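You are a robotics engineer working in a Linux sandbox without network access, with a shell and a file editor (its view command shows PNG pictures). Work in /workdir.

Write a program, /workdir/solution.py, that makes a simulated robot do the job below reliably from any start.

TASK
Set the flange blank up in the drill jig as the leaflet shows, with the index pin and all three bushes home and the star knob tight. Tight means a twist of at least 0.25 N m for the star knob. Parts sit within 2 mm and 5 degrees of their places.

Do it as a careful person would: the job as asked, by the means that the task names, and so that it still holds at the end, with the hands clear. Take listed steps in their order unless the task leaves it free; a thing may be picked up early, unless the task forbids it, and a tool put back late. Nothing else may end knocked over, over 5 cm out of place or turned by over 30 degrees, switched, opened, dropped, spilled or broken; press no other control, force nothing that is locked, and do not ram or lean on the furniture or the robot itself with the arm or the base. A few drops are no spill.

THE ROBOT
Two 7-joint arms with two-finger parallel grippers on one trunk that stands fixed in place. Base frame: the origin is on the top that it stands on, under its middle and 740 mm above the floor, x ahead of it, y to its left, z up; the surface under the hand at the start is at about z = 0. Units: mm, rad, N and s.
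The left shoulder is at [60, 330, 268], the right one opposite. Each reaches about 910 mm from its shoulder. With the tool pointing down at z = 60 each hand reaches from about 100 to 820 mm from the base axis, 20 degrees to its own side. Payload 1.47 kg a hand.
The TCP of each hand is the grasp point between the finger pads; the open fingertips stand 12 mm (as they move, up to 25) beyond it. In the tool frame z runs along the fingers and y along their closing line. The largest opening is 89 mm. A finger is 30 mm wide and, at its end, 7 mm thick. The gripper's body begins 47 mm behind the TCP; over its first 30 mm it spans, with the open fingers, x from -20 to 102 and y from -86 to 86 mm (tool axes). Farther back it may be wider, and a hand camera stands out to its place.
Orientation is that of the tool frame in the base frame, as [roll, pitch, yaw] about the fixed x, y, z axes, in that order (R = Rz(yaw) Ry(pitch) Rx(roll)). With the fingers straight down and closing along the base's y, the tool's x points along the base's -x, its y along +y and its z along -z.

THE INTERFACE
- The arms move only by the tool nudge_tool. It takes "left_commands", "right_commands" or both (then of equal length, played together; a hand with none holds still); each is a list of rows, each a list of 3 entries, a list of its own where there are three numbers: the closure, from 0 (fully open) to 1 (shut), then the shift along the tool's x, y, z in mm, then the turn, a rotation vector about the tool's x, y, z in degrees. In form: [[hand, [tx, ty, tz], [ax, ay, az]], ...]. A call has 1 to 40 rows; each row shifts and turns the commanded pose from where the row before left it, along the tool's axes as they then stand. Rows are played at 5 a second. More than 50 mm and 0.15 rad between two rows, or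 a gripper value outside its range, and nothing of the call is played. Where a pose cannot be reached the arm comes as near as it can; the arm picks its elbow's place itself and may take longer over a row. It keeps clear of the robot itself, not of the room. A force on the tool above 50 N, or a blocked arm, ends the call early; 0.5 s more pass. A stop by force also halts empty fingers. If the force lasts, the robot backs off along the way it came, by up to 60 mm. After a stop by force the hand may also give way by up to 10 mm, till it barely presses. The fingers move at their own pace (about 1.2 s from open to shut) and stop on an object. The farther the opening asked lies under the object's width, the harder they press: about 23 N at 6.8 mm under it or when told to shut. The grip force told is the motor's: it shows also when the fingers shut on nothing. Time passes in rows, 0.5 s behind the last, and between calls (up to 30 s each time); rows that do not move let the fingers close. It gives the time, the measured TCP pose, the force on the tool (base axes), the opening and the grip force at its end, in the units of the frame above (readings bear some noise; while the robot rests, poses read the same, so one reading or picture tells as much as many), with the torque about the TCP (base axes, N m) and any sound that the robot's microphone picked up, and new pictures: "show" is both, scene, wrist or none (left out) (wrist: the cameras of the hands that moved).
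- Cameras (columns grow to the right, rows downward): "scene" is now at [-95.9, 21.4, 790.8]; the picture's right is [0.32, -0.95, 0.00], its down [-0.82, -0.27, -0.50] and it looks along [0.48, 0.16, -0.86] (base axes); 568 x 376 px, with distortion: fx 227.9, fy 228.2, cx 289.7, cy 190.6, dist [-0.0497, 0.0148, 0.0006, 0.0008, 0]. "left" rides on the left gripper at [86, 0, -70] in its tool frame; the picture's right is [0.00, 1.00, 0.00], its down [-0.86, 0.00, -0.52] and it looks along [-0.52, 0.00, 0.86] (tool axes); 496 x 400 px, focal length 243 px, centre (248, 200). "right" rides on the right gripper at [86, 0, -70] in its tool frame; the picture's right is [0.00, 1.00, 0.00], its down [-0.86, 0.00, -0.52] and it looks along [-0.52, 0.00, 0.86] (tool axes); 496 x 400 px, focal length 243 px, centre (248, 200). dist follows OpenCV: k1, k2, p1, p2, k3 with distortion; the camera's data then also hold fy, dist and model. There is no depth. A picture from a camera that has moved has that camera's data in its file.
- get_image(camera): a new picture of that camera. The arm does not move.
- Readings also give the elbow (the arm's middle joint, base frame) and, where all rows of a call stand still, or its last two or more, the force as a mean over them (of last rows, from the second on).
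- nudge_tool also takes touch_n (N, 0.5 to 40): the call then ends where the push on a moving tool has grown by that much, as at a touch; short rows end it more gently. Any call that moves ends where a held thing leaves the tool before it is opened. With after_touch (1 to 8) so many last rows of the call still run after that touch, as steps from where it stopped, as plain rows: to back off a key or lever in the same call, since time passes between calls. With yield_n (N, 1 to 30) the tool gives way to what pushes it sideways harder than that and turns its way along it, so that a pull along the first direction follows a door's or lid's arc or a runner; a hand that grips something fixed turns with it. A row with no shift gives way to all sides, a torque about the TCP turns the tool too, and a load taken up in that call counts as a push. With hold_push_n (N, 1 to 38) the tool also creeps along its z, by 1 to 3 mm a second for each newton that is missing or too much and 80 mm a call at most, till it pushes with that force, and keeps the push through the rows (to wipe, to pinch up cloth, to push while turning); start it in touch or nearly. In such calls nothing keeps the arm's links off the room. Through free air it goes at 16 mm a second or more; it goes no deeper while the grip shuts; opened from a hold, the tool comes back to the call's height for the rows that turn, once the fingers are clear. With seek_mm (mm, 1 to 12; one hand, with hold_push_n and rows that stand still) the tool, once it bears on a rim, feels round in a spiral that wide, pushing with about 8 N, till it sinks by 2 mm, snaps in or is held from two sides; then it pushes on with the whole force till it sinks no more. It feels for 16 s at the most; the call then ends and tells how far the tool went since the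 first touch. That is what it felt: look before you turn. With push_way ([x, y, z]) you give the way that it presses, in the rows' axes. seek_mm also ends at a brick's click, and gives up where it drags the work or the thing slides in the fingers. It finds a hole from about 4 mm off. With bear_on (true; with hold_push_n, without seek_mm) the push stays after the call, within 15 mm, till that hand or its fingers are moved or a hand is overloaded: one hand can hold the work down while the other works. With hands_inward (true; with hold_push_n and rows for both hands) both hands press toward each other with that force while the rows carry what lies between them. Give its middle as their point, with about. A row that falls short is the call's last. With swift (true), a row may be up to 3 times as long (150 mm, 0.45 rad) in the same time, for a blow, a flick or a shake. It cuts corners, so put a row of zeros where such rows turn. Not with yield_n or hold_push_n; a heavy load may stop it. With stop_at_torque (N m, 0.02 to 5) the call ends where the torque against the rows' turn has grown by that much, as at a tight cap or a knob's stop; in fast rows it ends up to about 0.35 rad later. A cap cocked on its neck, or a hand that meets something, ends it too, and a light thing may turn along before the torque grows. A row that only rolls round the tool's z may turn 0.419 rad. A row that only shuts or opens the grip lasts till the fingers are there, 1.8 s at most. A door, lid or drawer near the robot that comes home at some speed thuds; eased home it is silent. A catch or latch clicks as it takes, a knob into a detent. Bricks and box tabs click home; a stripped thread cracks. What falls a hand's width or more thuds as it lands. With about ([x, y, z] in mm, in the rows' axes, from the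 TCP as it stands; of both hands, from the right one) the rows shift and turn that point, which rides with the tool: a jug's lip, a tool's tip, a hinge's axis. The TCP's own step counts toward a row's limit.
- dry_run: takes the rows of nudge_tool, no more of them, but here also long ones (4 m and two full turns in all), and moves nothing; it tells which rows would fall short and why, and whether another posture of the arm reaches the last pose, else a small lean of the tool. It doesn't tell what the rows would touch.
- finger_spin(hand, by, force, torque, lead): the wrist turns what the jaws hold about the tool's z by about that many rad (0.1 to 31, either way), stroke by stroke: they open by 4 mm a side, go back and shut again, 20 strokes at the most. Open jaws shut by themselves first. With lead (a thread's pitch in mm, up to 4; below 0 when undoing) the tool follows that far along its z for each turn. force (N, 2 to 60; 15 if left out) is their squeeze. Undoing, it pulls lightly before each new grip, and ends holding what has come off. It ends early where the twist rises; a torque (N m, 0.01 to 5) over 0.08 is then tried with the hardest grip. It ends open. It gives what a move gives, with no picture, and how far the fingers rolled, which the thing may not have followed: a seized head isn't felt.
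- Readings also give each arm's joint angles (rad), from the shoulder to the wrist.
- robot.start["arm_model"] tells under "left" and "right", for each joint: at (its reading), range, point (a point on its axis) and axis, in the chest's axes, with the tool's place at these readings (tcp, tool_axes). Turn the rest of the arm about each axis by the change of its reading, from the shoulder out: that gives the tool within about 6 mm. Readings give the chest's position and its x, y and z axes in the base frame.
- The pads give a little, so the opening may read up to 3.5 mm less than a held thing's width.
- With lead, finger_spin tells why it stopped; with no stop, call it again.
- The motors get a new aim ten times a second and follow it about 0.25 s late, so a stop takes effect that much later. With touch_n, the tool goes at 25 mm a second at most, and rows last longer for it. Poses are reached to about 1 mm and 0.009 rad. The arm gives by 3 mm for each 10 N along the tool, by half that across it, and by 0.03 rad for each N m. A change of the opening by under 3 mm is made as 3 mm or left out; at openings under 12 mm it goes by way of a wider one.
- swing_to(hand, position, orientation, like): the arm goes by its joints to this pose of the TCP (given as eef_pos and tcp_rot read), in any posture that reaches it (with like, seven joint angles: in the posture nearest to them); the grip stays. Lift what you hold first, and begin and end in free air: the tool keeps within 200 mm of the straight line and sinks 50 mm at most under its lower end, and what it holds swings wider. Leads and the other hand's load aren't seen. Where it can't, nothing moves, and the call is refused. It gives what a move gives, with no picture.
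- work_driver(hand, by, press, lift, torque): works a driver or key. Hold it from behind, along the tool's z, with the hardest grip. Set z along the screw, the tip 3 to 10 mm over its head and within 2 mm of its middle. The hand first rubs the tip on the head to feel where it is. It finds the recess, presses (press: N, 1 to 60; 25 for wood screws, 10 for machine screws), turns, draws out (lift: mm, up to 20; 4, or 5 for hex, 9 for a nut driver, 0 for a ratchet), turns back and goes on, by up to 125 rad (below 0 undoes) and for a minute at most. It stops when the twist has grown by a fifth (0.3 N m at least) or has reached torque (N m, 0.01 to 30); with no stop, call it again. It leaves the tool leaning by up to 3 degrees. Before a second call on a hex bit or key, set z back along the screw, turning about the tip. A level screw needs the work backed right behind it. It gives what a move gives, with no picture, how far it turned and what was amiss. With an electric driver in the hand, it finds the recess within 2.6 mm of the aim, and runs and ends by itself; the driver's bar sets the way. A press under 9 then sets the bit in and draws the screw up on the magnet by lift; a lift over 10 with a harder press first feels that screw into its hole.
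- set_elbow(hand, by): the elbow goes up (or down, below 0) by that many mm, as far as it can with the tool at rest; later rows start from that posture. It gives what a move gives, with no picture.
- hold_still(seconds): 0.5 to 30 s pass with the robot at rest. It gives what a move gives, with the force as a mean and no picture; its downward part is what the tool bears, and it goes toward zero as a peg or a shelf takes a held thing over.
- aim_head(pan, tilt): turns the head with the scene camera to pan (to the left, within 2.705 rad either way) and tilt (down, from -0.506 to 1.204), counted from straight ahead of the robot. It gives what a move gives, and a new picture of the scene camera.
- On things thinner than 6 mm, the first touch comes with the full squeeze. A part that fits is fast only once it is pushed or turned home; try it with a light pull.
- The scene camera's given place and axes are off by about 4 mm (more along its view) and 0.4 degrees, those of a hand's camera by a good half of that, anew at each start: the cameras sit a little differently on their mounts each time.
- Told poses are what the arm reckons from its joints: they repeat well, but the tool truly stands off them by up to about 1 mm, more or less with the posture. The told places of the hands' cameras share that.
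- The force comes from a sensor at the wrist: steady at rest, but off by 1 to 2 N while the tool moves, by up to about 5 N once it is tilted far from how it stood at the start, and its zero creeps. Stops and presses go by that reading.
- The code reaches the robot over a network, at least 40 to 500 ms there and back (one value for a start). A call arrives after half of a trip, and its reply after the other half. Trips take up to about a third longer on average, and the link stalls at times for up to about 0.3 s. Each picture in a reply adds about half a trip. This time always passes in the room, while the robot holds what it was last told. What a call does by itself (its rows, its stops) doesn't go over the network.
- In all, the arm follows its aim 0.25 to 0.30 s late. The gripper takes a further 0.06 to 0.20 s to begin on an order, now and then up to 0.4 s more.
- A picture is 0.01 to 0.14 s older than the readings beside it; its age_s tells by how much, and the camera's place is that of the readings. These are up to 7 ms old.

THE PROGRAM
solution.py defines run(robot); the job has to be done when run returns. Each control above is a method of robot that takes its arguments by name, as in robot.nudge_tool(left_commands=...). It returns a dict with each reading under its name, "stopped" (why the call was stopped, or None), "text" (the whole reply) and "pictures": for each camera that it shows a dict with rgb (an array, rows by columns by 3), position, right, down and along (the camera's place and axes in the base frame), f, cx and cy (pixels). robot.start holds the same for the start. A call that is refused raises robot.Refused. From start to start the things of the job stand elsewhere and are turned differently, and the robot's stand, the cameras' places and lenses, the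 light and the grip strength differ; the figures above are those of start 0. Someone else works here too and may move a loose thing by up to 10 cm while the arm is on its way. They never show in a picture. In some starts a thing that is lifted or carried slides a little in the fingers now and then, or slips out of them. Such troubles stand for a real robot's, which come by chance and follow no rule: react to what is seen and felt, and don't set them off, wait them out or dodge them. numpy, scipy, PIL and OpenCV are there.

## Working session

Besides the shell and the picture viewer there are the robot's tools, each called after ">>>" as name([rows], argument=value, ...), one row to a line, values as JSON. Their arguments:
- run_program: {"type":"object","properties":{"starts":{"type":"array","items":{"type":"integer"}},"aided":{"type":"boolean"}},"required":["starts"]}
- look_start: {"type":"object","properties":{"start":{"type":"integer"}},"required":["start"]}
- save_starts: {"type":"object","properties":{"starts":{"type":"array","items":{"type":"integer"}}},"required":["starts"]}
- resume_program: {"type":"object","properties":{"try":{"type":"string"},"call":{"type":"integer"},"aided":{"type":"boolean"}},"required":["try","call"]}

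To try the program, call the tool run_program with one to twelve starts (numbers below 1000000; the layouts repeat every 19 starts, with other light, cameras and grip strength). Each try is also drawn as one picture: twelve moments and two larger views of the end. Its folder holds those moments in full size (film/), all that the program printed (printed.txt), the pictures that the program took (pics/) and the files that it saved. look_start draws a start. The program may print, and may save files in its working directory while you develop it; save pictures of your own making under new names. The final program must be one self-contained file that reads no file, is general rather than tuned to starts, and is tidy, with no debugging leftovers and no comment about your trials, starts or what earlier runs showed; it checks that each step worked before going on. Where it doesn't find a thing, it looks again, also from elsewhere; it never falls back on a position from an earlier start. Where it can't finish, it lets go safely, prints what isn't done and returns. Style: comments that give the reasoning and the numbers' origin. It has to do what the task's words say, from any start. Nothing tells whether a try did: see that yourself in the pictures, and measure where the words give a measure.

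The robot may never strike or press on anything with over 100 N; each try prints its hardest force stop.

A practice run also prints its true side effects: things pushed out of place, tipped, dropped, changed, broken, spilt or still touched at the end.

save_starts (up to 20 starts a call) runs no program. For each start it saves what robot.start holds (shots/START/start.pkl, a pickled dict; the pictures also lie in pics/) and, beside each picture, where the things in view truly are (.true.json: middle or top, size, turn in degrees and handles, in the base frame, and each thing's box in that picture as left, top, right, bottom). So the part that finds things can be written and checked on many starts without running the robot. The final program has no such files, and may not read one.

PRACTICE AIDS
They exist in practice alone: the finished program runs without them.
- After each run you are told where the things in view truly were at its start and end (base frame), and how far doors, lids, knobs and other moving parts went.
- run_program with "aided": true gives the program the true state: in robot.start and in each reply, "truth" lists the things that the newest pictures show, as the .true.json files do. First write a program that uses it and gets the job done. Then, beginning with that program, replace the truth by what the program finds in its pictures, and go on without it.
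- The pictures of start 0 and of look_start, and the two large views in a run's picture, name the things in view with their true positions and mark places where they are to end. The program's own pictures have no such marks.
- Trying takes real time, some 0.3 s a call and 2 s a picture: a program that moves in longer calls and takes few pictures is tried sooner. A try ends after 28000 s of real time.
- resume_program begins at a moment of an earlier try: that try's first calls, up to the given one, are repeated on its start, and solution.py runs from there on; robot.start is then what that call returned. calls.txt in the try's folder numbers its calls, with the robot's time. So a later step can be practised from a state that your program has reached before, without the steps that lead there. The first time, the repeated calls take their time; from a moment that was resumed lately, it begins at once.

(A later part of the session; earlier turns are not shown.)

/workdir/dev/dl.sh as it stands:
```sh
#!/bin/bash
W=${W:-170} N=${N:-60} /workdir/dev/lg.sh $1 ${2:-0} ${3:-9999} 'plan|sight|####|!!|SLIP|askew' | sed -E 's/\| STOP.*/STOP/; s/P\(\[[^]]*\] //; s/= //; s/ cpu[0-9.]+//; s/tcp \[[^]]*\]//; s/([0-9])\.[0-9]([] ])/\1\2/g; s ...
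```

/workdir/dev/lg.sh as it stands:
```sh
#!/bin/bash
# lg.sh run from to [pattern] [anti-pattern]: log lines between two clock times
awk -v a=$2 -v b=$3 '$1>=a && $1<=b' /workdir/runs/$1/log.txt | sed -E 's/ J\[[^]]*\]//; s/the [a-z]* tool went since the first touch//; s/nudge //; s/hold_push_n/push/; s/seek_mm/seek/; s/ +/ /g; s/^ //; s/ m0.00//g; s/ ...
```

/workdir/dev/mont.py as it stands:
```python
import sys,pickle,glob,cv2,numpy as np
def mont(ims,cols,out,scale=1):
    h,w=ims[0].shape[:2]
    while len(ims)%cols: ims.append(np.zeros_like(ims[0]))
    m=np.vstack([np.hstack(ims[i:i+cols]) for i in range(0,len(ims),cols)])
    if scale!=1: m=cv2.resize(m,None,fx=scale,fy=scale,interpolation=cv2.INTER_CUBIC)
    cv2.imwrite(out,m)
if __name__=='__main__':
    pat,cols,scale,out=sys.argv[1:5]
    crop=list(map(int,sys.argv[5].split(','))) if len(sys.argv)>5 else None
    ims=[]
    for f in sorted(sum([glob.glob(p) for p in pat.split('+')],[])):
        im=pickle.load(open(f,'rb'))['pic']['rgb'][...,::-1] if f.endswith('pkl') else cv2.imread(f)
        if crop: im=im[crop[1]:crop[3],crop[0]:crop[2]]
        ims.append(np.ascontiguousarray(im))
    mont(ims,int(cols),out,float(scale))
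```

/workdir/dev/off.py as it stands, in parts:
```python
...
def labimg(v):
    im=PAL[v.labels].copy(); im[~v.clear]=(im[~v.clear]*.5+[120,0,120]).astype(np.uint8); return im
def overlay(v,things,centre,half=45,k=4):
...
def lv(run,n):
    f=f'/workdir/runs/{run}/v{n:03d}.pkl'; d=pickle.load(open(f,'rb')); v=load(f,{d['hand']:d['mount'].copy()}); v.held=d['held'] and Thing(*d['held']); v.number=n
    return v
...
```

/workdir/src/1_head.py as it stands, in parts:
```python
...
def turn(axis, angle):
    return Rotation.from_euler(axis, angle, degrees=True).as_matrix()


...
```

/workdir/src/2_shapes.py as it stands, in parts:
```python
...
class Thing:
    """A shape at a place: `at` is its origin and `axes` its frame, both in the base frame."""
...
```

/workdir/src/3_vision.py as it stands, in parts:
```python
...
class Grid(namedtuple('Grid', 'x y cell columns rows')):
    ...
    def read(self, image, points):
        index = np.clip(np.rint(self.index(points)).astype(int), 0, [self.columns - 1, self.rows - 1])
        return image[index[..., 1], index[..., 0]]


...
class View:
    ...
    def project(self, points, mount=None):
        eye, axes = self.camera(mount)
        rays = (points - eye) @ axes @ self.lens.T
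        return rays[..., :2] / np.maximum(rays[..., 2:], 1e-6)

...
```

>>> run_program(starts=[13,27,43,28,17,18,38,26], aided=true)

```text
start 13: the program ran to its end; ended at 612 s after 257 calls; force stops 0; side effects: none; picture: runs/026_start13/film.png
truly, at the start (base frame, mm): flange blank middle [256.0, 339.0, 15.0], turned 97.0 degrees; jig plate middle [457.0, 280.0, 13.0], turned 117.0 degrees; drill bush middle [549.0, 129.0, 12.0], turned -56.0 degrees; drill bush middle [254.0, 71.0, 12.0], turned -101.0 degrees; drill bush middle [350.0, -231.0, 12.0], turned 155.0 degrees; index pin middle [174.0, -35.0, 22.0], turned 19.0 degrees; clamp washer middle [197.0, -336.0, 5.0], turned 108.0 degrees; star knob middle [633.0, -273.0, 14.0], turned 22.0 degrees; flange jig leaflet middle [682.0, 25.0, 133.0], turned -91.0 degrees; bush block middle [460.0, -220.0, 11.0], turned -90.0 degrees
truly, at the end (base frame, mm): flange blank middle [390.0, 50.0, 41.0], turned 58.0 degrees; jig plate middle [390.0, 34.0, 49.0], turned -90.0 degrees; drill bush middle [356.0, 31.0, 48.0], turned 69.0 degrees; drill bush middle [423.0, 31.0, 48.0], turned -26.0 degrees; drill bush middle [390.0, 89.0, 48.0], turned -99.0 degrees; index pin middle [390.0, -24.0, 44.0], turned 49.0 degrees; clamp washer middle [391.0, 50.0, 66.0], turned 171.0 degrees; star knob middle [390.0, 50.0, 85.0], turned -172.0 degrees
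Setback: the drill bush does not stand as it did.
The jig is set up and the star knob is tight.
clock 611.8

start 27: the program ran to its end; ended at 1314 s after 689 calls; force stops 0; side effects: none; picture: runs/026_start27/film.png
truly, at the start (base frame, mm): flange blank middle [437.0, 318.0, 15.0], turned 34.0 degrees; jig plate middle [261.0, 502.0, 13.0], turned 178.0 degrees; drill bush middle [418.0, 142.0, 12.0], turned -143.0 degrees; drill bush middle [195.0, -107.0, 12.0], turned -167.0 degrees; drill bush middle [187.0, 204.0, 12.0], turned 60.0 degrees; index pin middle [498.0, 162.0, 22.0], turned -46.0 degrees; clamp washer middle [332.0, -159.0, 5.0], turned 99.0 degrees; star knob middle [288.0, -76.0, 14.0], turned 153.0 degrees; bush block middle [410.0, -70.0, 11.0], turned -90.0 degrees; flange jig leaflet middle [629.0, 200.0, 133.0], turned -90.0 degrees
truly, at the end (base frame, mm): flange blank middle [340.0, 200.0, 41.0], turned 5.0 degrees; jig plate middle [340.0, 184.0, 49.0], turned -91.0 degrees; drill bush middle [418.0, 142.0, 12.0], turned -143.0 degrees; drill bush middle [195.0, -107.0, 12.0], turned -167.0 degrees; drill bush middle [187.0, 204.0, 12.0], turned 60.0 degrees; index pin middle [498.0, 162.0, 22.0], turned -46.0 degrees; clamp washer middle [332.0, -159.0, 5.0], turned 99.0 degrees; star knob middle [288.0, -76.0, 14.0], turned 153.0 degrees
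Setback: no hand can get at the index pin.
Setback: no hand can get at the index pin.
Setback: no hand can get at the index pin.
Setback: no hand can get at the index pin.
Setback: no hand can get at the index pin.
Setback: no hand can get at the index pin.
Setback: no hand can get at the index pin.
Setback: no hand can get at the index pin.
Setback: no hand can get at the index pin.
Setback: no hand can get at the index pin.
Setback: no hand can get at the index pin.
Setback: no hand can get at the index pin.
Setback: no hand can get at the index pin.
Setback: no hand can get at the index pin.
Setback: no hand can get at the index pin.
Setback: no hand can get at the index pin.
Setback: no hand can get at the index pin.
Setback: no hand can get at the index pin.
Setback: no hand can get at the index pin.
Setback: no hand can get at the index pin.
Setback: no hand can get at the index pin.
Setback: no hand can get at the index pin.
Setback: no hand can get at the index pin.
Setback: no hand can get at the index pin.
Setback: no hand can get at the index pin.
Not done: the index pin is not fitted.
Not done: the drill bush is not fitted.
Not done: the drill bush is not fitted.
Not done: the drill bush is not fitted.
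Not done: the clamp washer is not fitted.
Not done: the star knob is not fitted.
Not done: the star knob is not tight.
clock 1314.1

start 43: the program ran to its end; ended at 1758 s after 885 calls; force stops 0; side effects: none; picture: runs/026_start43/film.png
truly, at the start (base frame, mm): flange blank middle [192.0, 288.0, 15.0], turned -46.0 degrees; jig plate middle [465.0, 530.0, 13.0], turned 118.0 degrees; drill bush middle [308.0, -43.0, 12.0], turned 53.0 degrees; drill bush middle [145.0, 174.0, 12.0], turned 76.0 degrees; drill bush middle [257.0, 2.0, 12.0], turned 23.0 degrees; index pin middle [210.0, 12.0, 22.0], turned 90.0 degrees; clamp washer middle [305.0, 65.0, 5.0], turned -24.0 degrees; star knob middle [319.0, -210.0, 14.0], turned 12.0 degrees; bush block middle [410.0, -70.0, 11.0], turned -90.0 degrees; flange jig leaflet middle [593.0, 130.0, 133.0], turned -98.0 degrees; sealed tin middle [650.0, -330.0, 35.0], turned -102.0 degrees
truly, at the end (base frame, mm): jig plate middle [340.0, 183.0, 49.0], turned -90.0 degrees; drill bush middle [341.0, 239.0, 48.0], turned 111.0 degrees; drill bush middle [374.0, 180.0, 48.0], turned -139.0 degrees; drill bush middle [306.0, 180.0, 48.0], turned 42.0 degrees; index pin middle [340.0, 126.0, 44.0], turned 124.0 degrees; clamp washer middle [340.0, 200.0, 66.0], turned -7.0 degrees; star knob middle [340.0, 200.0, 85.0], turned 136.0 degrees
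Setback: the flange blank slipped out of the fingers.
Setback: the flange blank does not stand as it did.
Setback: the drill bush is not home.
Setback: the drill bush slipped out of the fingers.
Setback: no hand can get at the drill bush.
Setback: the index pin is not home.
Setback: the index pin is not home.
Setback: the drill bush slipped out of the fingers.
Setback: the drill bush is not where it was.
The jig is set up and the star knob is tight.
clock 1758.0

start 28: the program ran to its end; ended at 656 s after 296 calls; force stops 0; side effects: none; picture: runs/026_start28/film.png
truly, at the start (base frame, mm): flange blank middle [118.0, 189.0, 15.0], turned 175.0 degrees; jig plate middle [378.0, 471.0, 13.0], turned -43.0 degrees; drill bush middle [271.0, 21.0, 12.0], turned 178.0 degrees; drill bush middle [111.0, 97.0, 12.0], turned 20.0 degrees; drill bush middle [525.0, -173.0, 12.0], turned 110.0 degrees; index pin middle [296.0, -189.0, 22.0], turned 157.0 degrees; clamp washer middle [395.0, 67.0, 5.0], turned 50.0 degrees; star knob middle [253.0, -37.0, 14.0], turned 142.0 degrees; flange jig leaflet middle [569.0, 126.0, 133.0], turned -90.0 degrees; bush block middle [360.0, -120.0, 11.0], turned -90.0 degrees
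truly, at the end (base frame, mm): jig plate middle [290.0, 133.0, 49.0], turned -89.0 degrees; drill bush middle [289.0, 189.0, 48.0], turned -2.0 degrees; drill bush middle [256.0, 130.0, 48.0], turned -63.0 degrees; drill bush middle [323.0, 131.0, 48.0], turned 82.0 degrees; index pin middle [290.0, 76.0, 44.0], turned -176.0 degrees; clamp washer middle [290.0, 150.0, 66.0], turned 50.0 degrees; star knob middle [290.0, 150.0, 85.0], turned -19.0 degrees; chip brush middle [588.0, 625.0, 6.0], turned -72.0 degrees
Setback: the jig plate slipped out of the fingers.
Setback: the drill bush is not home.
The jig is set up and the star knob is tight.
clock 656.2

start 17: the program ran to its end; ended at 613 s after 292 calls; force stops 0; side effects: none; picture: runs/026_start17/film.png
truly, at the start (base frame, mm): flange blank middle [542.0, 573.0, 15.0], turned 64.0 degrees; jig plate middle [353.0, 391.0, 13.0], turned 100.0 degrees; drill bush middle [517.0, 150.0, 12.0], turned -91.0 degrees; drill bush middle [284.0, -116.0, 12.0], turned -174.0 degrees; drill bush middle [560.0, -267.0, 12.0], turned -53.0 degrees; index pin middle [348.0, 30.0, 22.0], turned -42.0 degrees; clamp washer middle [218.0, 32.0, 5.0], turned 18.0 degrees; star knob middle [564.0, -164.0, 14.0], turned -92.0 degrees; flange jig leaflet middle [653.0, 253.0, 133.0], turned -82.0 degrees; bush block middle [460.0, -70.0, 11.0], turned -90.0 degrees
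truly, at the end (base frame, mm): jig plate middle [390.0, 183.0, 49.0], turned -90.0 degrees; drill bush middle [356.0, 180.0, 48.0], turned 129.0 degrees; drill bush middle [424.0, 181.0, 48.0], turned 81.0 degrees; drill bush middle [390.0, 239.0, 48.0], turned 112.0 degrees; index pin middle [390.0, 126.0, 44.0], turned -25.0 degrees; clamp washer middle [390.0, 200.0, 66.0], turned 65.0 degrees; star knob middle [390.0, 200.0, 85.0], turned -101.0 degrees
Setback: the drill bush is not where it was.
Setback: the left hand did not arrive: out of reach.
The jig is set up and the star knob is tight.
clock 613.0

start 18: the program ran to its end; ended at 506 s after 219 calls; force stops 0; side effects: none; picture: runs/026_start18/film.png
truly, at the start (base frame, mm): flange blank middle [211.0, 195.0, 15.0], turned 148.0 degrees; jig plate middle [364.0, 441.0, 13.0], turned 97.0 degrees; drill bush middle [518.0, -151.0, 12.0], turned 26.0 degrees; drill bush middle [321.0, -36.0, 12.0], turned 168.0 degrees; drill bush middle [478.0, 10.0, 12.0], turned -134.0 degrees; index pin middle [210.0, -5.0, 22.0], turned -1.0 degrees; clamp washer middle [440.0, 153.0, 5.0], turned 118.0 degrees; star knob middle [200.0, -258.0, 14.0], turned -47.0 degrees; bush block middle [410.0, -170.0, 11.0], turned -90.0 degrees; flange jig leaflet middle [628.0, 103.0, 133.0], turned -92.0 degrees
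truly, at the end (base frame, mm): jig plate middle [340.0, 83.0, 49.0], turned -90.0 degrees; drill bush middle [339.0, 139.0, 48.0], turned -124.0 degrees; drill bush middle [306.0, 80.0, 48.0], turned 108.0 degrees; drill bush middle [373.0, 81.0, 48.0], turned 31.0 degrees; index pin middle [340.0, 26.0, 44.0], turned 16.0 degrees; clamp washer middle [339.0, 100.0, 67.0], turned 103.0 degrees; star knob middle [340.0, 100.0, 85.0], turned 23.0 degrees
The jig is set up and the star knob is tight.
clock 506.4

start 38: the program ran to its end; ended at 1183 s after 606 calls; force stops 0; side effects: none; picture: runs/026_start38/film.png
truly, at the start (base frame, mm): flange blank middle [253.0, 158.0, 15.0], turned -47.0 degrees; jig plate middle [443.0, 390.0, 13.0], turned -25.0 degrees; drill bush middle [584.0, -144.0, 12.0], turned 88.0 degrees; drill bush middle [495.0, -13.0, 10.0], turned 91.0 degrees; drill bush middle [200.0, -3.0, 12.0], turned -114.0 degrees; index pin middle [498.0, 77.0, 22.0], turned 100.0 degrees; clamp washer middle [480.0, 189.0, 5.0], turned 124.0 degrees; star knob middle [250.0, -93.0, 14.0], turned 124.0 degrees; flange jig leaflet middle [668.0, 189.0, 133.0], turned -87.0 degrees; bush block middle [441.0, -77.0, 11.0], turned -88.0 degrees
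truly, at the end (base frame, mm): jig plate middle [390.0, 133.0, 49.0], turned -90.0 degrees; drill bush middle [356.0, 130.0, 48.0], turned 68.0 degrees; drill bush middle [424.0, 130.0, 48.0], turned -163.0 degrees; drill bush middle [390.0, 189.0, 48.0], turned 126.0 degrees; index pin middle [390.0, 76.0, 44.0], turned 101.0 degrees; clamp washer middle [390.0, 150.0, 66.0], turned 112.0 degrees; star knob middle [390.0, 150.0, 85.0], turned 112.0 degrees
Setback: the jig plate does not stand as it did.
Setback: the drill bush slipped out of the fingers.
Setback: the drill bush is not where it was.
Setback: the right hand did not arrive: out of reach.
Setback: the drill bush slipped out of the fingers.
Setback: the drill bush is not where it was.
Setback: the drill bush slipped out of the fingers.
Setback: the drill bush is not where it was.
Setback: no hand can get at the drill bush.
The jig is set up and the star knob is tight.
clock 1183.3

start 26: the program ran to its end; ended at 1593 s after 721 calls; force stops 0; side effects: none; picture: runs/026_start26/film.png
truly, at the start (base frame, mm): flange blank middle [195.0, 187.0, 15.0], turned -134.0 degrees; jig plate middle [403.0, 257.0, 13.0], turned 70.0 degrees; drill bush middle [501.0, -159.0, 12.0], turned -74.0 degrees; drill bush middle [471.0, -308.0, 12.0], turned 58.0 degrees; drill bush middle [279.0, -174.0, 12.0], turned -176.0 degrees; index pin middle [334.0, -79.0, 22.0], turned 155.0 degrees; clamp washer middle [445.0, 52.0, 5.0], turned 26.0 degrees; star knob middle [237.0, -109.0, 14.0], turned -10.0 degrees; flange jig leaflet middle [611.0, 113.0, 133.0], turned -89.0 degrees; bush block middle [410.0, -220.0, 11.0], turned -90.0 degrees
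truly, at the end (base frame, mm): jig plate middle [340.0, 33.0, 49.0], turned -90.0 degrees; drill bush middle [374.0, 30.0, 48.0], turned 2.0 degrees; drill bush middle [340.0, 89.0, 48.0], turned 150.0 degrees; drill bush middle [318.0, 204.0, 12.0], turned -139.0 degrees; index pin middle [340.0, -24.0, 44.0], turned 155.0 degrees; clamp washer middle [340.0, 49.0, 67.0], turned 11.0 degrees; star knob middle [340.0, 50.0, 85.0], turned 38.0 degrees
Setback: the drill bush is not home.
Setback: the drill bush does not go in.
Setback: the drill bush does not go in.
Setback: the drill bush does not go in.
Setback: the drill bush does not go in.
Setback: the drill bush does not go in.
Setback: the drill bush does not go in.
Setback: the drill bush does not go in.
Setback: the drill bush does not go in.
Setback: the drill bush does not go in.
Setback: the drill bush does not go in.
Setback: the drill bush does not go in.
Setback: the drill bush does not go in.
Setback: the drill bush does not go in.
Setback: the drill bush does not go in.
Setback: the drill bush does not go in.
Setback: the drill bush does not go in.
Setback: the drill bush does not go in.
Setback: the drill bush does not go in.
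Setback: the drill bush does not go in.
Setback: the drill bush does not go in.
Setback: the drill bush does not go in.
Setback: the drill bush does not go in.
Setback: the drill bush does not go in.
Setback: the drill bush does not go in.
Not done: the drill bush is not fitted.
Not done: the drill bush is not fitted.
Not done: the drill bush is not fitted.
Not done: the star knob is not tight.
clock 1592.6
```

```bash
cd /workdir; N=24 W=260 dev/lg.sh 026_start27 0 520 'survey|plan|sight|!!|askew|examine'; echo; N=70 W=200 dev/lg.sh 026_start26 230 640 'plan|!!|askew|examine|is_home|SLIP|insert|survey'
```

```text
8.6 > survey 
38.2 = survey (<jig [341.0 203.5 0.0] y-90.0 m0.33>)<blank [433.2 319.3 0.0] m0.96> <plate [271.9 501.0 0.0] y180.0 m0.89> <pin [497.8 163.6 0.0] m0.39> <bush [187.7 -115.4 8.4] y52.0 t82.0 m0.30> <bush [414.6 144.7 0.0] m0.28> <bush [188.0 217.8 8.4] y-108.0 
46.7 = plan (L W(w36 p0 rNone) P([433.2 319.3 37.2] y30 p0) 58) 
61.9 = plan (L W(w36 p0 rNone) P([433.2 319.3 37.2] y-105 p0) 58) 
65.8 = sight <blank [436.7 319.3 0.0] m0.94> TRUE [437 318 15] y34.0 t0 
68.0 = sight <blank [436.1 319.0 0.0] m0.99> TRUE [437 318 15] y34.0 t0 
86.9 = plan (L W(w48 p0 rNone) P([271.9 501.0 37.4] y-75 p0) 70) 
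92.2 = sight <plate [277.7 503.9 0.0] y180.0 m0.87> TRUE [261 502 13] y178.0 t0 
94.5 = sight <plate [276.5 502.1 0.0] y177.7 m0.85> TRUE [261 502 13] y178.0 t0 
118.6 = plan (L W(w17.5 p0 rNone) P([497.8 163.6 53.5] y15 p0) 39.50) 
122.8 = sight <pin [540.8 178.8 7.2] y-156.0 t86.0 m0.64> TRUE [498 162 22] y-46.0 t0 
122.8 = plan (L W(w17.5 p30 r30) P([506.3 163.5 32.7] y24 p30) 39.50) 
125.8 = sight <pin [541.5 192.7 7.2] y-140.0 t86.0 m0.80> TRUE [498 162 22] y-46.0 t0 
128.2 = sight <pin [532.6 209.2 7.2] y-96.0 t86.0 m0.41> TRUE [498 162 22] y-46.0 t0 
128.2 !! plan no hand can get at the index pin
129.8 > survey 
159.9 = survey (<jig [339.1 201.3 0.0] y-90.1>)<pin [501.0 161.4 0.0] m0.54> <bush [421.3 141.7 0.0] m0.49> <bush [197.7 -105.9 0.0] m0.35> <bush [189.4 204.2 0.0] m0.34> <washer [334.2 -159.8 0.0] m0.70> <knob [290.0 -75.8 0.0] y30.0 m0.79> cpu2.9
167.8 = plan (L W(w17.5 p0 rNone) P([501.0 161.4 53.5] y15 p0) 39.50) 
171.9 = sight <pin [542.2 172.3 7.2] y-168.0 t86.0 m0.69> TRUE [498 162 22] y-46.0 t0 
171.9 = plan (L W(w17.5 p20 r20) P([509.6 165.3 31.6] y12 p20) 39.50) 
174.6 = sight <pin [547.0 172.3 7.2] y-168.0 t86.0 m0.79> TRUE [498 162 22] y-46.0 t0 
177.0 = sight <pin [538.6 196.2 7.2] y-124.0 t86.0 m0.51> TRUE [498 162 22] y-46.0 t0 
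177.0 !! plan no hand can get at the index pin
178.5 > survey 

236.7 > insert R bush
255.5 = is_home True <bush [305.0 30.2 37.2] y-90.0 m1.00>off[0.1 -0.3 0.2]TRUE [306 30 48] y124.0 t0 
255.5 = is_home True <pin [338.4 -23.8 22.7] y-90.0 m1.00>off[-0.2 0.3 0.7]TRUE [340 -24 44] y156.0 t0 
255.5 = is_home False <bush [338.7 88.9 37.0] y-90.0>off[0.0 0.0 0.0]TRUE [340 89 48] y148.0 t0 
255.5 = is_home False <bush [372.4 30.5 37.0] y-90.0 m0.08>off[-0.0 0.1 0.0]TRUE [374 30 48] y2.0 t0 
258.1 = is_home True <bush [338.7 89.1 36.3] y-90.0 m1.00>off[-0.0 0.1 -0.7]TRUE [340 89 48] y148.0 t0 
258.1 = is_home True <bush [372.4 30.8 36.5] y-90.0 m1.00>off[-0.1 0.3 -0.5]TRUE [374 30 48] y2.0 t0 
263.0 = plan (L W(w46 p0 rNone) P([443.8 50.2 24.9] y30 p0) 58) 
275.8 > insert L washer
286.5 = is_home True <washer [340.3 48.6 60.1] y-90.0 m0.70>off[0.4 -1.4 -1.9]TRUE [340 49 67] y11.0 t0 
286.5 = is_home False <pin [340.4 -26.1 19.0] y-90.0 m0.92>off[0.6 -2.1 -3.0]TRUE [340 -24 44] y156.0 t0 
286.5 = is_home False <bush [340.0 88.8 33.4] y-90.0 m1.00>off[0.1 -0.2 -3.6]TRUE [340 89 48] y148.0 t0 
286.5 = is_home False <bush [374.0 29.3 34.2] y-90.0 m0.90>off[0.3 -1.2 -2.8]TRUE [374 30 48] y2.0 t0 
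286.5 = is_home False <bush [306.5 29.1 32.1] y-90.0 m0.80>off[0.4 -1.4 -4.9]TRUE [306 30 48] y124.0 t0 
289.3 = is_home False <pin [341.3 -26.8 18.1] y-90.0 m1.00>off[-0.1 -1.0 -3.9]TRUE [340 -24 44] y156.0 t0 
289.3 = is_home False <bush [341.6 88.5 31.9] y-90.0 m0.97>off[0.1 1.3 -5.1]TRUE [340 89 48] y148.0 t0 
289.3 = is_home False <bush [375.2 28.8 33.2] y-90.0 m0.92>off[0.0 0.1 -3.8]TRUE [374 30 48] y2.0 t0 
289.3 = is_home False <bush [307.6 28.2 31.3] y-90.0 m1.00>off[-0.1 -0.5 -5.7]TRUE [306 30 48] y124.0 t0 
293.9 = is_home False <pin [339.0 -24.3 19.7] y-90.0 m0.93>off[-0.2 0.0 -2.3]TRUE [340 -24 44] y156.0 t0 
293.9 = is_home False <bush [338.6 88.8 35.1] y-90.0 m0.77>off[-0.6 0.1 -1.9]TRUE [340 89 48] y148.0 t0 
293.9 = is_home False <bush [373.0 30.2 34.7] y-90.0 m1.00>off[-0.0 0.0 -2.3]TRUE [374 30 48] y2.0 t0 
293.9 = is_home False <bush [304.9 30.3 34.2] y-90.0 m0.97>off[-0.5 0.1 -2.8]TRUE [306 30 48] y124.0 t0 
298.5 = is_home True <pin [338.6 -25.1 21.8] y-90.0 m1.00>off[0.0 0.1 -0.2]TRUE [340 -24 44] y156.0 t0 
298.5 = is_home True <bush [338.7 87.8 36.7] y-90.0 m1.00>off[-0.0 -0.0 -0.3]TRUE [340 89 48] y148.0 t0 
298.5 = is_home True <bush [372.5 29.6 36.4] y-90.0 m1.00>off[0.0 0.4 -0.6]TRUE [374 30 48] y2.0 t0 
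298.5 = is_home True <bush [304.9 29.2 36.2] y-90.0 m0.83>off[-0.0 -0.2 -0.8]TRUE [306 30 48] y124.0 t0 
298.5 = plan (L W(w39.5 p0 rNone) P([236.0 -111.0 36.9] y170 p0) 61.50) 
308.9 > insert L knob
490.8 = is_home True <knob [337.4 49.5 69.1] y-83.0 m0.82>off[-0.1 -0.3 -1.9]TRUE [340 50 85] y37.0 t0 
490.8 = is_home False <pin [336.8 -26.0 18.4] y-90.0 m0.93>off[-0.7 -1.8 -3.6]TRUE [340 -24 44] y156.0 t0 
490.8 = is_home False <bush [337.5 88.6 34.5] y-90.0 m1.00>off[-0.1 -0.2 -2.5]TRUE [340 89 48] y148.0 t0 
490.8 = is_home False <bush [371.1 29.8 31.9] y-90.0 m0.93>off[-0.2 -0.4 -5.1]TRUE [374 30 48] y2.0 t0 
490.8 = is_home False <bush [303.3 29.2 33.9] y-90.0 m1.00>off[-0.4 -1.1 -3.1]TRUE [306 30 48] y124.0 t0 
496.9 = is_home True <pin [338.7 -26.2 20.6] y-90.0 m1.00>off[0.3 -0.0 -1.4]TRUE [340 -24 44] y156.0 t0 
496.9 = is_home False <bush [338.5 86.8 34.2] y-90.0 m0.67>off[-0.1 0.0 -2.8]TRUE [340 89 48] y148.0 t0 
496.9 = is_home False <bush [372.8 28.2 35.1] y-90.0 m1.00>off[0.5 -0.1 -1.9]TRUE [374 30 48] y2.0 t0 
496.9 = is_home False <bush [304.3 28.4 34.5] y-90.0 m0.80>off[-0.5 0.0 -2.5]TRUE [306 30 48] y124.0 t0 
501.6 = is_home False <bush [336.2 89.0 33.5] y-90.0 m0.93>off[0.0 0.2 -3.5]TRUE [340 89 48] y148.0 t0 
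501.6 = is_home False <bush [369.9 29.6 32.1] y-90.0 m0.60>off[-0.1 -0.8 -4.9]TRUE [374 30 48] y2.0 t0 
501.6 = is_home False <bush [302.3 29.0 33.2] y-90.0 m1.00>off[-0.1 -1.4 -3.8]TRUE [306 30 48] y124.0 t0 
506.2 = is_home False <bush [339.2 88.6 37.0] y-90.0>off[0.0 0.0 0.0]TRUE [340 89 48] y148.0 t0 
506.2 = is_home False <bush [373.0 30.1 34.7] y-90.0 m1.00>off[0.1 -0.0 -2.3]TRUE [374 30 48] y2.0 t0 
506.2 = is_home False <bush [304.8 30.2 34.2] y-90.0 m0.87>off[-0.5 0.0 -2.8]TRUE [306 30 48] y124.0 t0 
510.6 = is_home False <bush [341.4 88.2 32.3] y-90.0 m1.00>off[0.1 0.8 -4.7]TRUE [340 89 48] y148.0 t0 
510.6 = is_home False <bush [375.1 28.9 37.0] y-90.0>off[0.0 0.0 0.0]TRUE [374 30 48] y2.0 t0 
510.6 = is_home False <bush [307.4 28.1 31.8] y-90.0 m1.00>off[-0.1 -0.8 -5.2]TRUE [306 30 48] y124.0 t0 
510.6 !! check the drill bush is not home
510.6 > examine drill bush [341.3 48.4 0.0]
525.0 askew (v60 v61 v62 v63) <bush [303.2 29.5 34.9] y0.0 t4.5 m0.90> mid [304.0 29.1 46.3] lean-27 floor34 TRUE [306 30 48] y124.0 t0
525.0 = examine <bush [303.2 29.5 34.9] y0.0 t4.5 m0.90> cpu4.9
525.0 = plan (L W(w20 p0 rNone) P([305.9 30.1 72.8] y-150 p0) 42) 
546.6 = plan (L W(w20 p0 rNone) P([200.5 41.9 38.0] y-105 p0) 42) 
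555.0 > insert L bush
581.5 !! insert the drill bush does not go in
588.8 = plan (L W(w20 p0 rNone) P([319.5 201.9 38.0] y-75 p0) 42) 
597.7 > insert L bush
625.6 !! insert the drill bush does not go in
632.8 = plan (L W(w20 p0 rNone) P([359.5 201.9 38.0] y-75 p0) 42) 
```

```bash
cd /workdir; cat dev/off.py; sed -n '/def sight/,/def hover/p' src/6_job.py; N=8 dev/lg.sh 026_start27 118 126 look; N=30 dev/lg.sh 026_start26 0 300 'calibrate|fit \(|look' | tail -22;  N=30 dev/lg.sh 026_start26 250 300 'calibrate|fit \(|look'
```

```text
import sys,glob,pickle,time
sys.path.insert(0,'/workdir/dev')
for f in sorted(glob.glob('/workdir/src/[0-9]*.py')): exec(compile(open(f).read(),f,'exec'))
from mont import mont
def load(f,mount=None):
    d=pickle.load(open(f,'rb')); h=d.get('hand') or ('left' if any(k in f for k in('jig','plate','blank')) else 'right'); st=d['st']
    m=mount[h] if mount is not None else np.zeros(6)
    v=View(d['pic'],m,np.array(st[h+'_eef_pos']),Rotation.from_euler('xyz',st[h+'_tcp_rot']).as_matrix(),st[h+'_grip_width'])
    v.truth=d.get('truth'); v.hand=h; v.file=f; v.raw=d['pic']['rgb']; v.st=st
    return v
PAL=np.array([(60,140,60),(255,255,255),(130,110,100),(0,0,0),(255,60,0),(0,0,255),(0,220,255),(60,120,170),(0,255,0),(20,70,20)],np.uint8)
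def labimg(v):
    im=PAL[v.labels].copy(); im[~v.clear]=(im[~v.clear]*.5+[120,0,120]).astype(np.uint8); return im
def overlay(v,things,centre,half=45,k=4):
    u=np.rint(v.project(np.array(centre,float))).astype(int); x0,y0=u-half
    im=cv2.warpAffine(v.raw[...,::-1],np.array([[k,0,(0.5-x0)*k-.5],[0,k,(0.5-y0)*k-.5]]),(2*half*k,2*half*k),flags=cv2.INTER_CUBIC)
    im=(255*(im/255.)**.75).astype(np.uint8)
    for t,mode in things:
        if mode=='edges':
            loc,px,n,_=trace_edges(v,t,1.5,())
            for p in v.project(t.place(loc)): cv2.circle(im,(int((p[0]+.5-x0)*k),int((p[1]+.5-y0)*k)),1,(255,0,255),-1)
        else:
            for p in v.project(t.outline()): cv2.circle(im,(int((p[0]+.5-x0)*k),int((p[1]+.5-y0)*k)),1,(0,255,255),-1)
    return im
np.set_printoptions(suppress=True,precision=2,linewidth=200)
def lv(run,n):
    f=f'/workdir/runs/{run}/v{n:03d}.pkl'; d=pickle.load(open(f,'rb')); v=load(f,{d['hand']:d['mount'].copy()}); v.held=d['held'] and Thing(*d['held']); v.number=n
    return v
def true_thing(v,name,near):
    t=min([t for t in v.truth if t['name']==name],key=lambda t:apart(t['centre'],near)); h=SHAPES[name].height
    A=turn('z',t['yaw']); return Thing(name,np.array(t['centre'],float)-[0,0,h/2]-(16.5*A[:,0] if name=='jig plate' else 0),A)
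    def sight(self, part, views):
        """Finds the part anew in one or two close views, and notes where it is, or that it is gone or in doubt."""
        self.loose.remove(part)
        if len(views) == 1:
            seen = recognise(part.name, part.middle, views, 40, part.floor)
        else:       # a knob that seemed to lie may still turn out to stand on its head
            seen = triangulate(part, views) if not part.lies or part.name == 'star knob' else None
            if not seen and part.lies:
                seen = recognise(part.name, part.middle, views, 8, part.floor, lying=True)
        if not seen:
            self.doubts.append(part.middle)
            raise Setback(f'the {part.name} does not stand as it did')
        if seen.match < 0.2:
            self.missed.append(part.middle)
            raise Setback(f'the {part.name} is not where it was')
        self.loose.append(seen)
        return seen

    def hover(self, arm, part, pose):
122.8 . look v21 L P([498.1 164.4 150.1] y15 p0)
125.8 . look v22 L P([506.2 163.0 150.5] y24 p30)
43.8 > calibrate L
49.6 . look v9 L P([338.5 49.3 230.1] y-5 p0)
51.5 . look v10 L P([337.3 49.4 140.0] y-5 p0)
56.0 . look v11 L P([338.4 49.3 140.4] y85 p0)
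60.3 . look v12 L P([338.8 49.4 139.9] y175 p-0)
60.3 fit (v9 v10 v11 v12) <jig [338.8 49.0 0.0] y-90.0 m0.65> moved [0.8 -0.1 0.0]
60.3 = calibrate [1.51 0.04 -0.43 0.10 0.13 0.04]<jig [338.8 49.0 0.0] y-90.0> 
63.2 . look v13 L P([193.9 184.0 149.8] y165 p20)
65.3 . look v14 L P([194.0 186.0 72.1] y165 p20)
80.5 . look v15 L P([160.2 79.9 150.0] y150 p0)
82.6 . look v16 L P([159.8 78.4 72.6] y150 p0)
91.2 . look v17 L P([339.0 47.3 149.8] y-180 p0)
100.3 . look v18 L P([340.1 50.8 104.2] y-180 p-0)
104.0 . look v19 L P([397.8 236.7 150.9] y-150 p-0)
106.2 . look v20 L P([395.7 240.4 67.7] y-150 p-0)
117.6 . look v21 L P([338.7 49.2 150.3] y50 p-0)
125.9 . look v22 L P([340.3 52.5 114.9] y49 p-0)
131.4 . look v23 L P([331.4 -79.8 149.5] y45 p0)
133.7 . look v24 L P([333.1 -79.3 86.2] y45 p0)
140.3 . look v25 L P([339.0 -24.9 149.5] y45 p0)
140.3 fit (v25) <plate [339.1 48.7 36.0] y-90.7 m0.89> moved [0.0 -0.5 0.0]
149.2 . look v26 L P([337.6 -24.3 115.5] y45 p-0)
255.5 . look v43 R P([302.9 28.6 116.7] y30 p0)
255.5 fit (v43) <plate [338.6 49.9 36.0] y-90.0 m0.93> moved [0.6 -0.3 -0.0]
258.1 . look v44 R P([310.1 43.6 150.3] y14 p0)
258.1 fit (v44) <plate [338.7 50.1 36.0] y-90.0 m0.88> moved [-0.1 0.1 -0.0]
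268.8 . look v45 L P([446.7 50.5 150.6] y31 p-0)
271.2 . look v46 L P([443.0 51.3 51.4] y30 p-0)
278.5 . look v47 L P([340.2 49.5 150.3] y15 p-0)
278.5 fit (v47) <plate [338.6 48.4 36.0] y-90.0 m0.67> moved [0.5 0.2 0.0]
286.5 . look v48 L P([338.4 50.7 128.1] y15 p-0)
286.5 fit (v48) <plate [339.9 50.0 36.0] y-90.0 m0.58> moved [-1.7 1.2 -0.0]
289.3 . look v49 L P([308.5 51.5 150.2] y-6 p0)
289.3 fit (v49) <plate [341.4 48.2 36.0] y-90.0 m0.44> moved [-1.7 -1.7 0.0]
293.9 . look v50 L P([335.1 18.3 150.1] y85 p0)
293.9 fit (v50) <plate [339.2 49.7 36.0] y-90.0 m0.72> moved [-1.3 2.4 0.0]
298.5 . look v51 L P([368.2 45.4 150.8] y175 p-0)
298.5 fit (v51) <plate [338.7 48.8 36.0] y-90.0 m0.71> moved [-0.4 1.0 0.0]
```

```bash
cd /workdir; cat > dev/t_a.py <<'E'
exec(open('/workdir/dev/off.py').read())
v=lv('026_start27',21); a=overlay(v,[],(500,165,20),half=60,k=3)
u=np.rint(v.project(np.array([500,165,20.]))).astype(int); l=labimg(v)[max(u[1]-60,0):u[1]+60,u[0]-60:u[0]+60]; l=cv2.resize(l,(360,360),interpolation=0)
ims=[a,l]
for n,p in ((48,(339.9,50)),(49,(341.4,48.2))):
    v=lv('026_start26',n); t=Thing('jig plate',[*p,36],turn('z',-90)); ims.append(overlay(v,[(t,'edges')],(340,45,48),half=120,k=3))
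top=np.hstack(ims[:2]); 
cv2.imwrite('pics/a.png',np.hstack([np.vstack(ims[:2]),ims[2],ims[3]]))
E
python3 dev/t_a.py
```

```text
(no output)
```

View /workdir/pics/a.png

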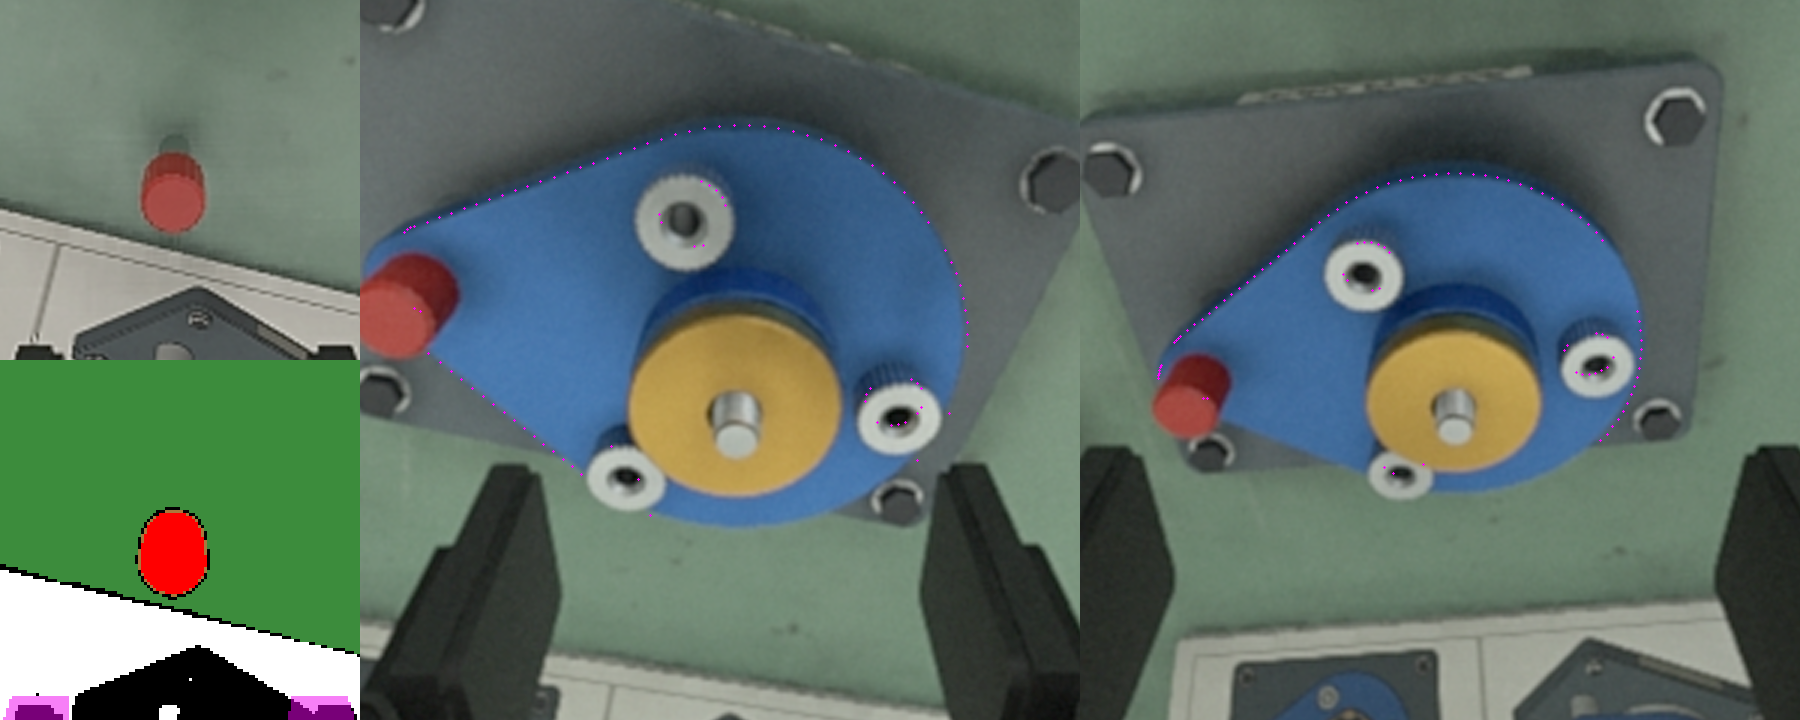

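```bash
cd /workdir; N=16 W=200 dev/lg.sh 026_start26 555 582 ; echo; N=50 W=170 dev/lg.sh 026_start28 0 700 'plan|!!|askew|examine|is_home False|SLIP|insert' | tail -32
```

```text
555.0 . L 1 [200.2 42.6 38.3] w19.8 F[0.0 0.3 -0.3] 
555.0 = fetch L cpu5.6
555.0 > insert L bush
557.1 . L 7 [340.8 89.5 150.1] w19.8 F[0.0 0.0 -0.9] 
557.9 . look v66 L P([340.8 89.5 150.1] y-90 p-0)
557.9 = check_grip <bush [-1.0 -1.4 38.6] y74.8 t179.7> tcp [340.8 89.5 150.1] TRUE [341 90 123] y180.0 t1 
557.9 fit (v66) <plate [338.5 49.4 36.0] y-90.0 m0.58> moved [0.9 -2.8 -0.0]
559.5 . L 4 [341.2 87.8 95.4] w19.8 F[-1.1 0.8 8.3] 
562.1 . L 10 {push: 8, yield_n: 2} [341.2 87.7 95.4] a[-0.3 0.3 -90.0] w19.8 F[0.7 0.5 6.4] 
578.9 . L 3 {push: 8, seek: 4} [339.5 94.5 88.6] a[-0.2 0.3 -90.1] w19.5 F[-1.1 0.2 7.5] =[-1.6, 7.1, -6.8] 
581.5 . L 10 {push: 14, yield_n: 2} [339.7 94.1 83.4] a[-0.4 0.4 -90.1] w19.5 F[-2.0 0.6 13.6] 
581.5 !! insert the drill bush does not go in
581.5 > set_down L

287.8 = plan (R W(w20 p0 rNone) P([112.8 94.6 38.0] y135 p0) 42) 
297.2 > insert R bush
314.2 = is_home False <bush [289.2 189.3 37.0] y-89.9>off[0.0 0.0 0.0]TRUE [289 189 48] y-2.0 t0 
322.6 = plan (L W(w46 p0 rNone) P([395.0 66.8 24.9] y30 p0) 58) 
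335.4 > insert L washer
347.8 = plan (L W(w39.5 p0 rNone) P([254.0 -38.2 36.9] y20 p0) 61.50) 
359.8 > insert L knob
533.5 = is_home False <pin [292.4 74.3 17.5] y-89.9 m0.86>off[1.7 -2.0 -4.5]TRUE [290 76 44] y-175.0 t0 
533.5 = is_home False <bush [290.3 189.7 33.6] y-89.9 m1.00>off[-0.3 0.3 -3.4]TRUE [289 189 48] y-2.0 t0 
533.5 = is_home False <bush [324.9 130.4 34.0] y-89.9 m1.00>off[0.4 -0.5 -3.0]TRUE [323 131 48] y81.0 t0 
533.5 = is_home False <bush [257.0 130.7 30.8] y-89.9 m0.77>off[0.1 -0.1 -6.2]TRUE [256 130 48] y-86.0 t0 
537.5 = is_home False <pin [292.9 73.3 18.2] y-89.9 m1.00>off[0.1 -1.9 -3.8]TRUE [290 76 44] y-175.0 t0 
537.5 = is_home False <bush [292.6 189.2 31.7] y-89.9 m1.00>off[-0.0 1.0 -5.3]TRUE [289 189 48] y-2.0 t0 
537.5 = is_home False <bush [326.5 129.3 32.8] y-89.9 m0.50>off[0.0 -0.5 -4.2]TRUE [323 131 48] y81.0 t0 
537.5 = is_home False <bush [259.0 128.6 30.2] y-89.9 m1.00>off[0.0 -1.0 -6.8]TRUE [256 130 48] y-86.0 t0 
541.9 = is_home False <bush [288.9 188.8 37.0] y-89.9>off[0.0 0.0 0.0]TRUE [289 189 48] y-2.0 t0 
541.9 = is_home False <bush [254.8 130.3 34.7] y-89.9 m1.00>off[-0.4 -0.0 -2.3]TRUE [256 130 48] y-86.0 t0 
546.7 = is_home False <bush [255.7 131.6 36.8] y-89.9>off[-0.1 2.4 -0.2]TRUE [256 130 48] y-86.0 t0 
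551.1 = is_home False <bush [254.8 126.2 32.8] y-89.9 m1.00>off[-0.9 -0.0 -4.2]TRUE [256 130 48] y-86.0 t0 
551.1 !! check the drill bush is not home
551.1 > examine drill bush [289.4 145.7 0.0]
566.2 askew (v67 v68 v69 v70) <bush [253.7 129.1 35.9] y0.0 t5.0 m0.89> mid [254.7 129.1 47.3] lean0 floor35 TRUE [256 130 48] y-86.0 t0
566.2 = examine <bush [253.7 129.1 35.9] y0.0 t5.0 m0.89> cpu5.2
566.2 = plan (L W(w20 p0 rNone) P([252.9 128.6 73.8] y15 p0) 42) 
586.6 = plan (L W(w20 p0 rNone) P([158.3 81.0 38.0] y-30 p0) 42) 
595.1 > insert L bush
606.9 = is_home False <bush [290.7 185.4 45.4] y-89.9 m0.33>off[1.4 -2.4 8.4]TRUE [289 189 48] y-2.0 t0 
606.9 = is_home False <bush [323.1 129.4 37.0] y-89.9>off[0.0 0.0 0.0]TRUE [323 131 48] y82.0 t0 
610.0 = is_home False <bush [292.7 189.1 31.6] y-89.9 m1.00>off[-0.0 1.0 -5.4]TRUE [289 189 48] y-2.0 t0 
610.0 = is_home False <bush [326.6 129.2 32.9] y-89.9 m0.58>off[0.0 -0.4 -4.1]TRUE [323 131 48] y82.0 t0 
614.7 = is_home False <bush [289.1 188.7 37.0] y-89.9>off[0.0 0.0 0.0]TRUE [289 189 48] y-2.0 t0 
639.8 = is_home False <pin [286.9 73.9 16.0] y-89.9 m0.86>off[-1.6 -2.1 -6.0]TRUE [290 76 44] y-176.0 t0 
```

```bash
cd /workdir; N=150 W=150 dev/lg.sh 026_start43 0 1800 'plan|!!|askew|SLIP|> insert|sight' | sed -E 's/P\(\[[^]]*\] //; s/= //; s/ cpu[0-9.]+//; s/([0-9])\.[0-9]([] ])/\1\2/g; s/\| STOP.*//' | awk '$1>250' | head -90
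```

```text
254 > insert L pin
269 plan (L W(w20 p0 rNone) y-150 p0) 42) 
273 sight <bush [310 -43 0] m0.71> TRUE [308 -43 12] y53 t0 
276 sight <bush [310 -43 0] m0.90> TRUE [308 -43 12] y53 t0 
281 > insert L bush
295 plan (L W(w20 p20 r20) y-165 p20) 42) 
300 sight <bush [146 173 0] m0.76> TRUE [145 174 12] y76 t0 
303 sight <bush [146 173 0] m1.00> TRUE [145 174 12] y76 t0 
314 plan (L W(w20 p0 rNone) y-150 p0) 42) 
319 sight <bush [259 2 0] m0.74> TRUE [257 2 12] y23 t0 
322 sight <bush [258 2 0] m0.87> TRUE [257 2 12] y23 t0 
327 > insert L bush
346 plan (L W(w20 p0 rNone) y-30 p0) 42) 
350 sight <bush [159 78 0] m0.77> TRUE [158 79 12] y82 t0 
352 sight <bush [159 78 0] m0.90> TRUE [158 79 12] y82 t0 
357 > insert L bush
373 plan (L W(w46 p0 rNone) y90 p0) 68) 
378 sight <washer [306 65 0] m0.81> TRUE [305 65 5] y-24 t0 
381 sight <washer [306 63 0] m0.66> TRUE [305 65 5] y-24 t0 
386 > insert L washer
407 plan (R W(w39 p0 rNone) y-50 p0) 61.50) 
427 plan (R W(w39 p0 rNone) y-170 p0) 61.50) 
431 sight <knob [318 -210 0] y10 m0.89> TRUE [319 -210 14] y12 t0 
434 sight <knob [317 -210 0] y11 m0.78> TRUE [319 -210 14] y12 t0 
439 > insert R knob
643 !! check the drill bush is not home
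668 askew (v71 v72 v73 v74) <bush [341 238 34] y0 t1 m0.89> mid [341 238 46] lean-90 floor34 TRUE [340 239 48] y113 t0
668 plan (L W(w20 p0 rNone) y-75 p0) 42) 
690 plan (L W(w20 p0 rNone) y-45 p0) 42) 
693 sight <bush [361 359 0] m0.76> TRUE [360 360 12] y148 t0 
696 sight <bush [361 359 0] m0.93> TRUE [360 360 12] y148 t0 
700 > insert L bush
786 askew (v91 v92 v93 v94) <bush [307 179 34] y0 t2 m0.89> mid [307 179 46] lean63 floor34 TRUE [306 181 48] y142 t0
786 plan (L W(w20 p0 rNone) y-150 p0) 42) 
804 . SLIP L [312 139 150] w0 row 4 (left hand): the held thing left the tool
804 !! set_down the drill bush slipped out of the fingers
865 askew (v103 v104 v105 v106) <bush [307 184 48] y-91 t51 m0.50> mid [307 175 55] lean-91 floor43 TRUE [306 175 55] y143 t45
865 !! plan no hand can get at the drill bush
936 askew (v115 v116 v117 v118) <bush [303 172 35] y2 t12 m0.67> mid [305 171 46] lean-29 floor34 TRUE [306 175 55] y143 t45
936 plan (L W(w20 p0 r0) y-135 p0) 42) 
957 plan (L W(w20 p0 rNone) y-180 p0) 42) 
960 sight <bush [318 39 8] y176 t82 m0.72> TRUE [306 41 10] y82 t90 
960 plan (L W(w20 p0 r0) y176 p0) 42) 
962 sight <bush [318 39 8] y176 t82 m0.75> TRUE [306 41 10] y82 t90 
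965 sight <bush [318 39 8] y172 t82 m0.76> TRUE [306 41 10] y82 t90 
978 plan (L W(w20 p-56 r26) y-142 p-56) 42) 
982 sight <bush [330 1 8] y-160 t82 m0.73> TRUE [321 -3 10] y128 t90 
985 sight <bush [330 1 8] y-160 t82 m0.78> TRUE [321 -3 10] y128 t90 
1003 plan (L W(w20 p0 rNone) y90 p0) 42) 
1006 sight <bush [320 -3 0] m0.66> TRUE [320 -2 12] y-15 t0 
1009 sight <bush [321 -3 0] m0.83> TRUE [320 -2 12] y-15 t0 
1013 > insert L bush
1078 !! check the index pin is not home
1095 askew (v134 v135 v136 v137) <pin [343 125 20] y0 t2 m0.97> mid [342 125 42] lean180 floor20 TRUE [340 126 44] y122 t0
1095 plan (L W(w17 p20 r20) y90 p20) 39.50) 
1117 plan (L W(w17 p0 rNone) y90 p0) 39.50) 
1120 sight <pin [321 0 0] m0.64> TRUE [320 1 22] y117 t0 
1123 sight <pin [321 0 0] m0.88> TRUE [320 1 22] y117 t0 
1127 > insert L pin
1163 !! check the index pin is not home
1180 askew (v146 v147 v148 v149) <pin [342 125 31] m0.82> mid [342 125 53] lean0 floor31 TRUE [340 126 55] y132 t1
1180 plan (L W(w17 p0 rNone) y60 p0) 39.50) 
1202 plan (L W(w17 p0 rNone) y45 p0) 39.50) 
1204 sight <pin [320 -1 0] m0.63> TRUE [318 -1 22] y110 t0 
1207 sight <pin [319 -1 0] m0.81> TRUE [318 -1 22] y110 t0 
1211 > insert L pin
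1287 askew (v162 v163 v164 v165) <bush [378 177 35] y-0 t10 m0.87> mid [377 178 46] lean143 floor34 TRUE [374 180 48] y-37 t0
1287 plan (L W(w20 p0 r0) y165 p0) 42) 
1306 . SLIP L [320 36 77] w0 row 10 (left hand): the held thing left the tool
1306 !! set_down the drill bush slipped out of the fingers
1375 askew (v174 v175 v176 v177) <bush [342 238 35] y0 t2 m0.89> mid [341 238 46] lean153 floor35 TRUE [340 239 48] y103 t0
1375 plan (L W(w20 p0 rNone) y-90 p0) 42) 
1395 plan (L W(w20 p0 rNone) y-90 p0) 42) 
1398 sight <bush [362 360 0] m0.69> TRUE [361 360 12] y109 t0 
1400 sight <bush [362 360 0] m0.93> TRUE [361 360 12] y109 t0 
1405 > insert L bush
1425 plan (L W(w14 p0 r-60) y150 p0) 36) 
1430 sight <bush [207 -84 23] y180 t180 m0.47> TRUE [206 -84 12] y-11 t180 
1433 !! sight the drill bush is not where it was
1495 askew (v194 v195 v196 v197) <bush [306 178 34] y-0 t3 m0.89> mid [307 179 46] lean34 floor34 TRUE [307 181 48] y-76 t0
1495 plan (L W(w20 p0 rNone) y-150 p0) 42) 
1520 plan (L W(w20 p0 rNone) y135 p0) 42) 
1522 sight <bush [321 38 0] m0.61> TRUE [320 40 12] y-154 t0 
1525 sight <bush [321 38 0] m0.90> TRUE [320 40 12] y-154 t0 
1529 > insert L bush
1604 askew (v211 v212 v213 v214) <bush [457 301 52] y0 t42 m0.08> mid [465 301 61] lean-3 floor48 TRUE [341 239 48] y111 t0
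1625 askew (v215 v216 v217 v218) <bush [207 -84 23] y-0 t176 m0.52> mid [207 -83 12] lean90 floor0 TRUE [206 -84 12] y-11 t180
1625 plan (L W(w14 p0 r-60) y-30 p0) 36) 
1655 plan (L W(w20 p-56 r26) y22 p-56) 42) 
1669 sight <bush [230 -55 8] y52 t82 m0.70> TRUE [238 -47 10] y55 t75 
```

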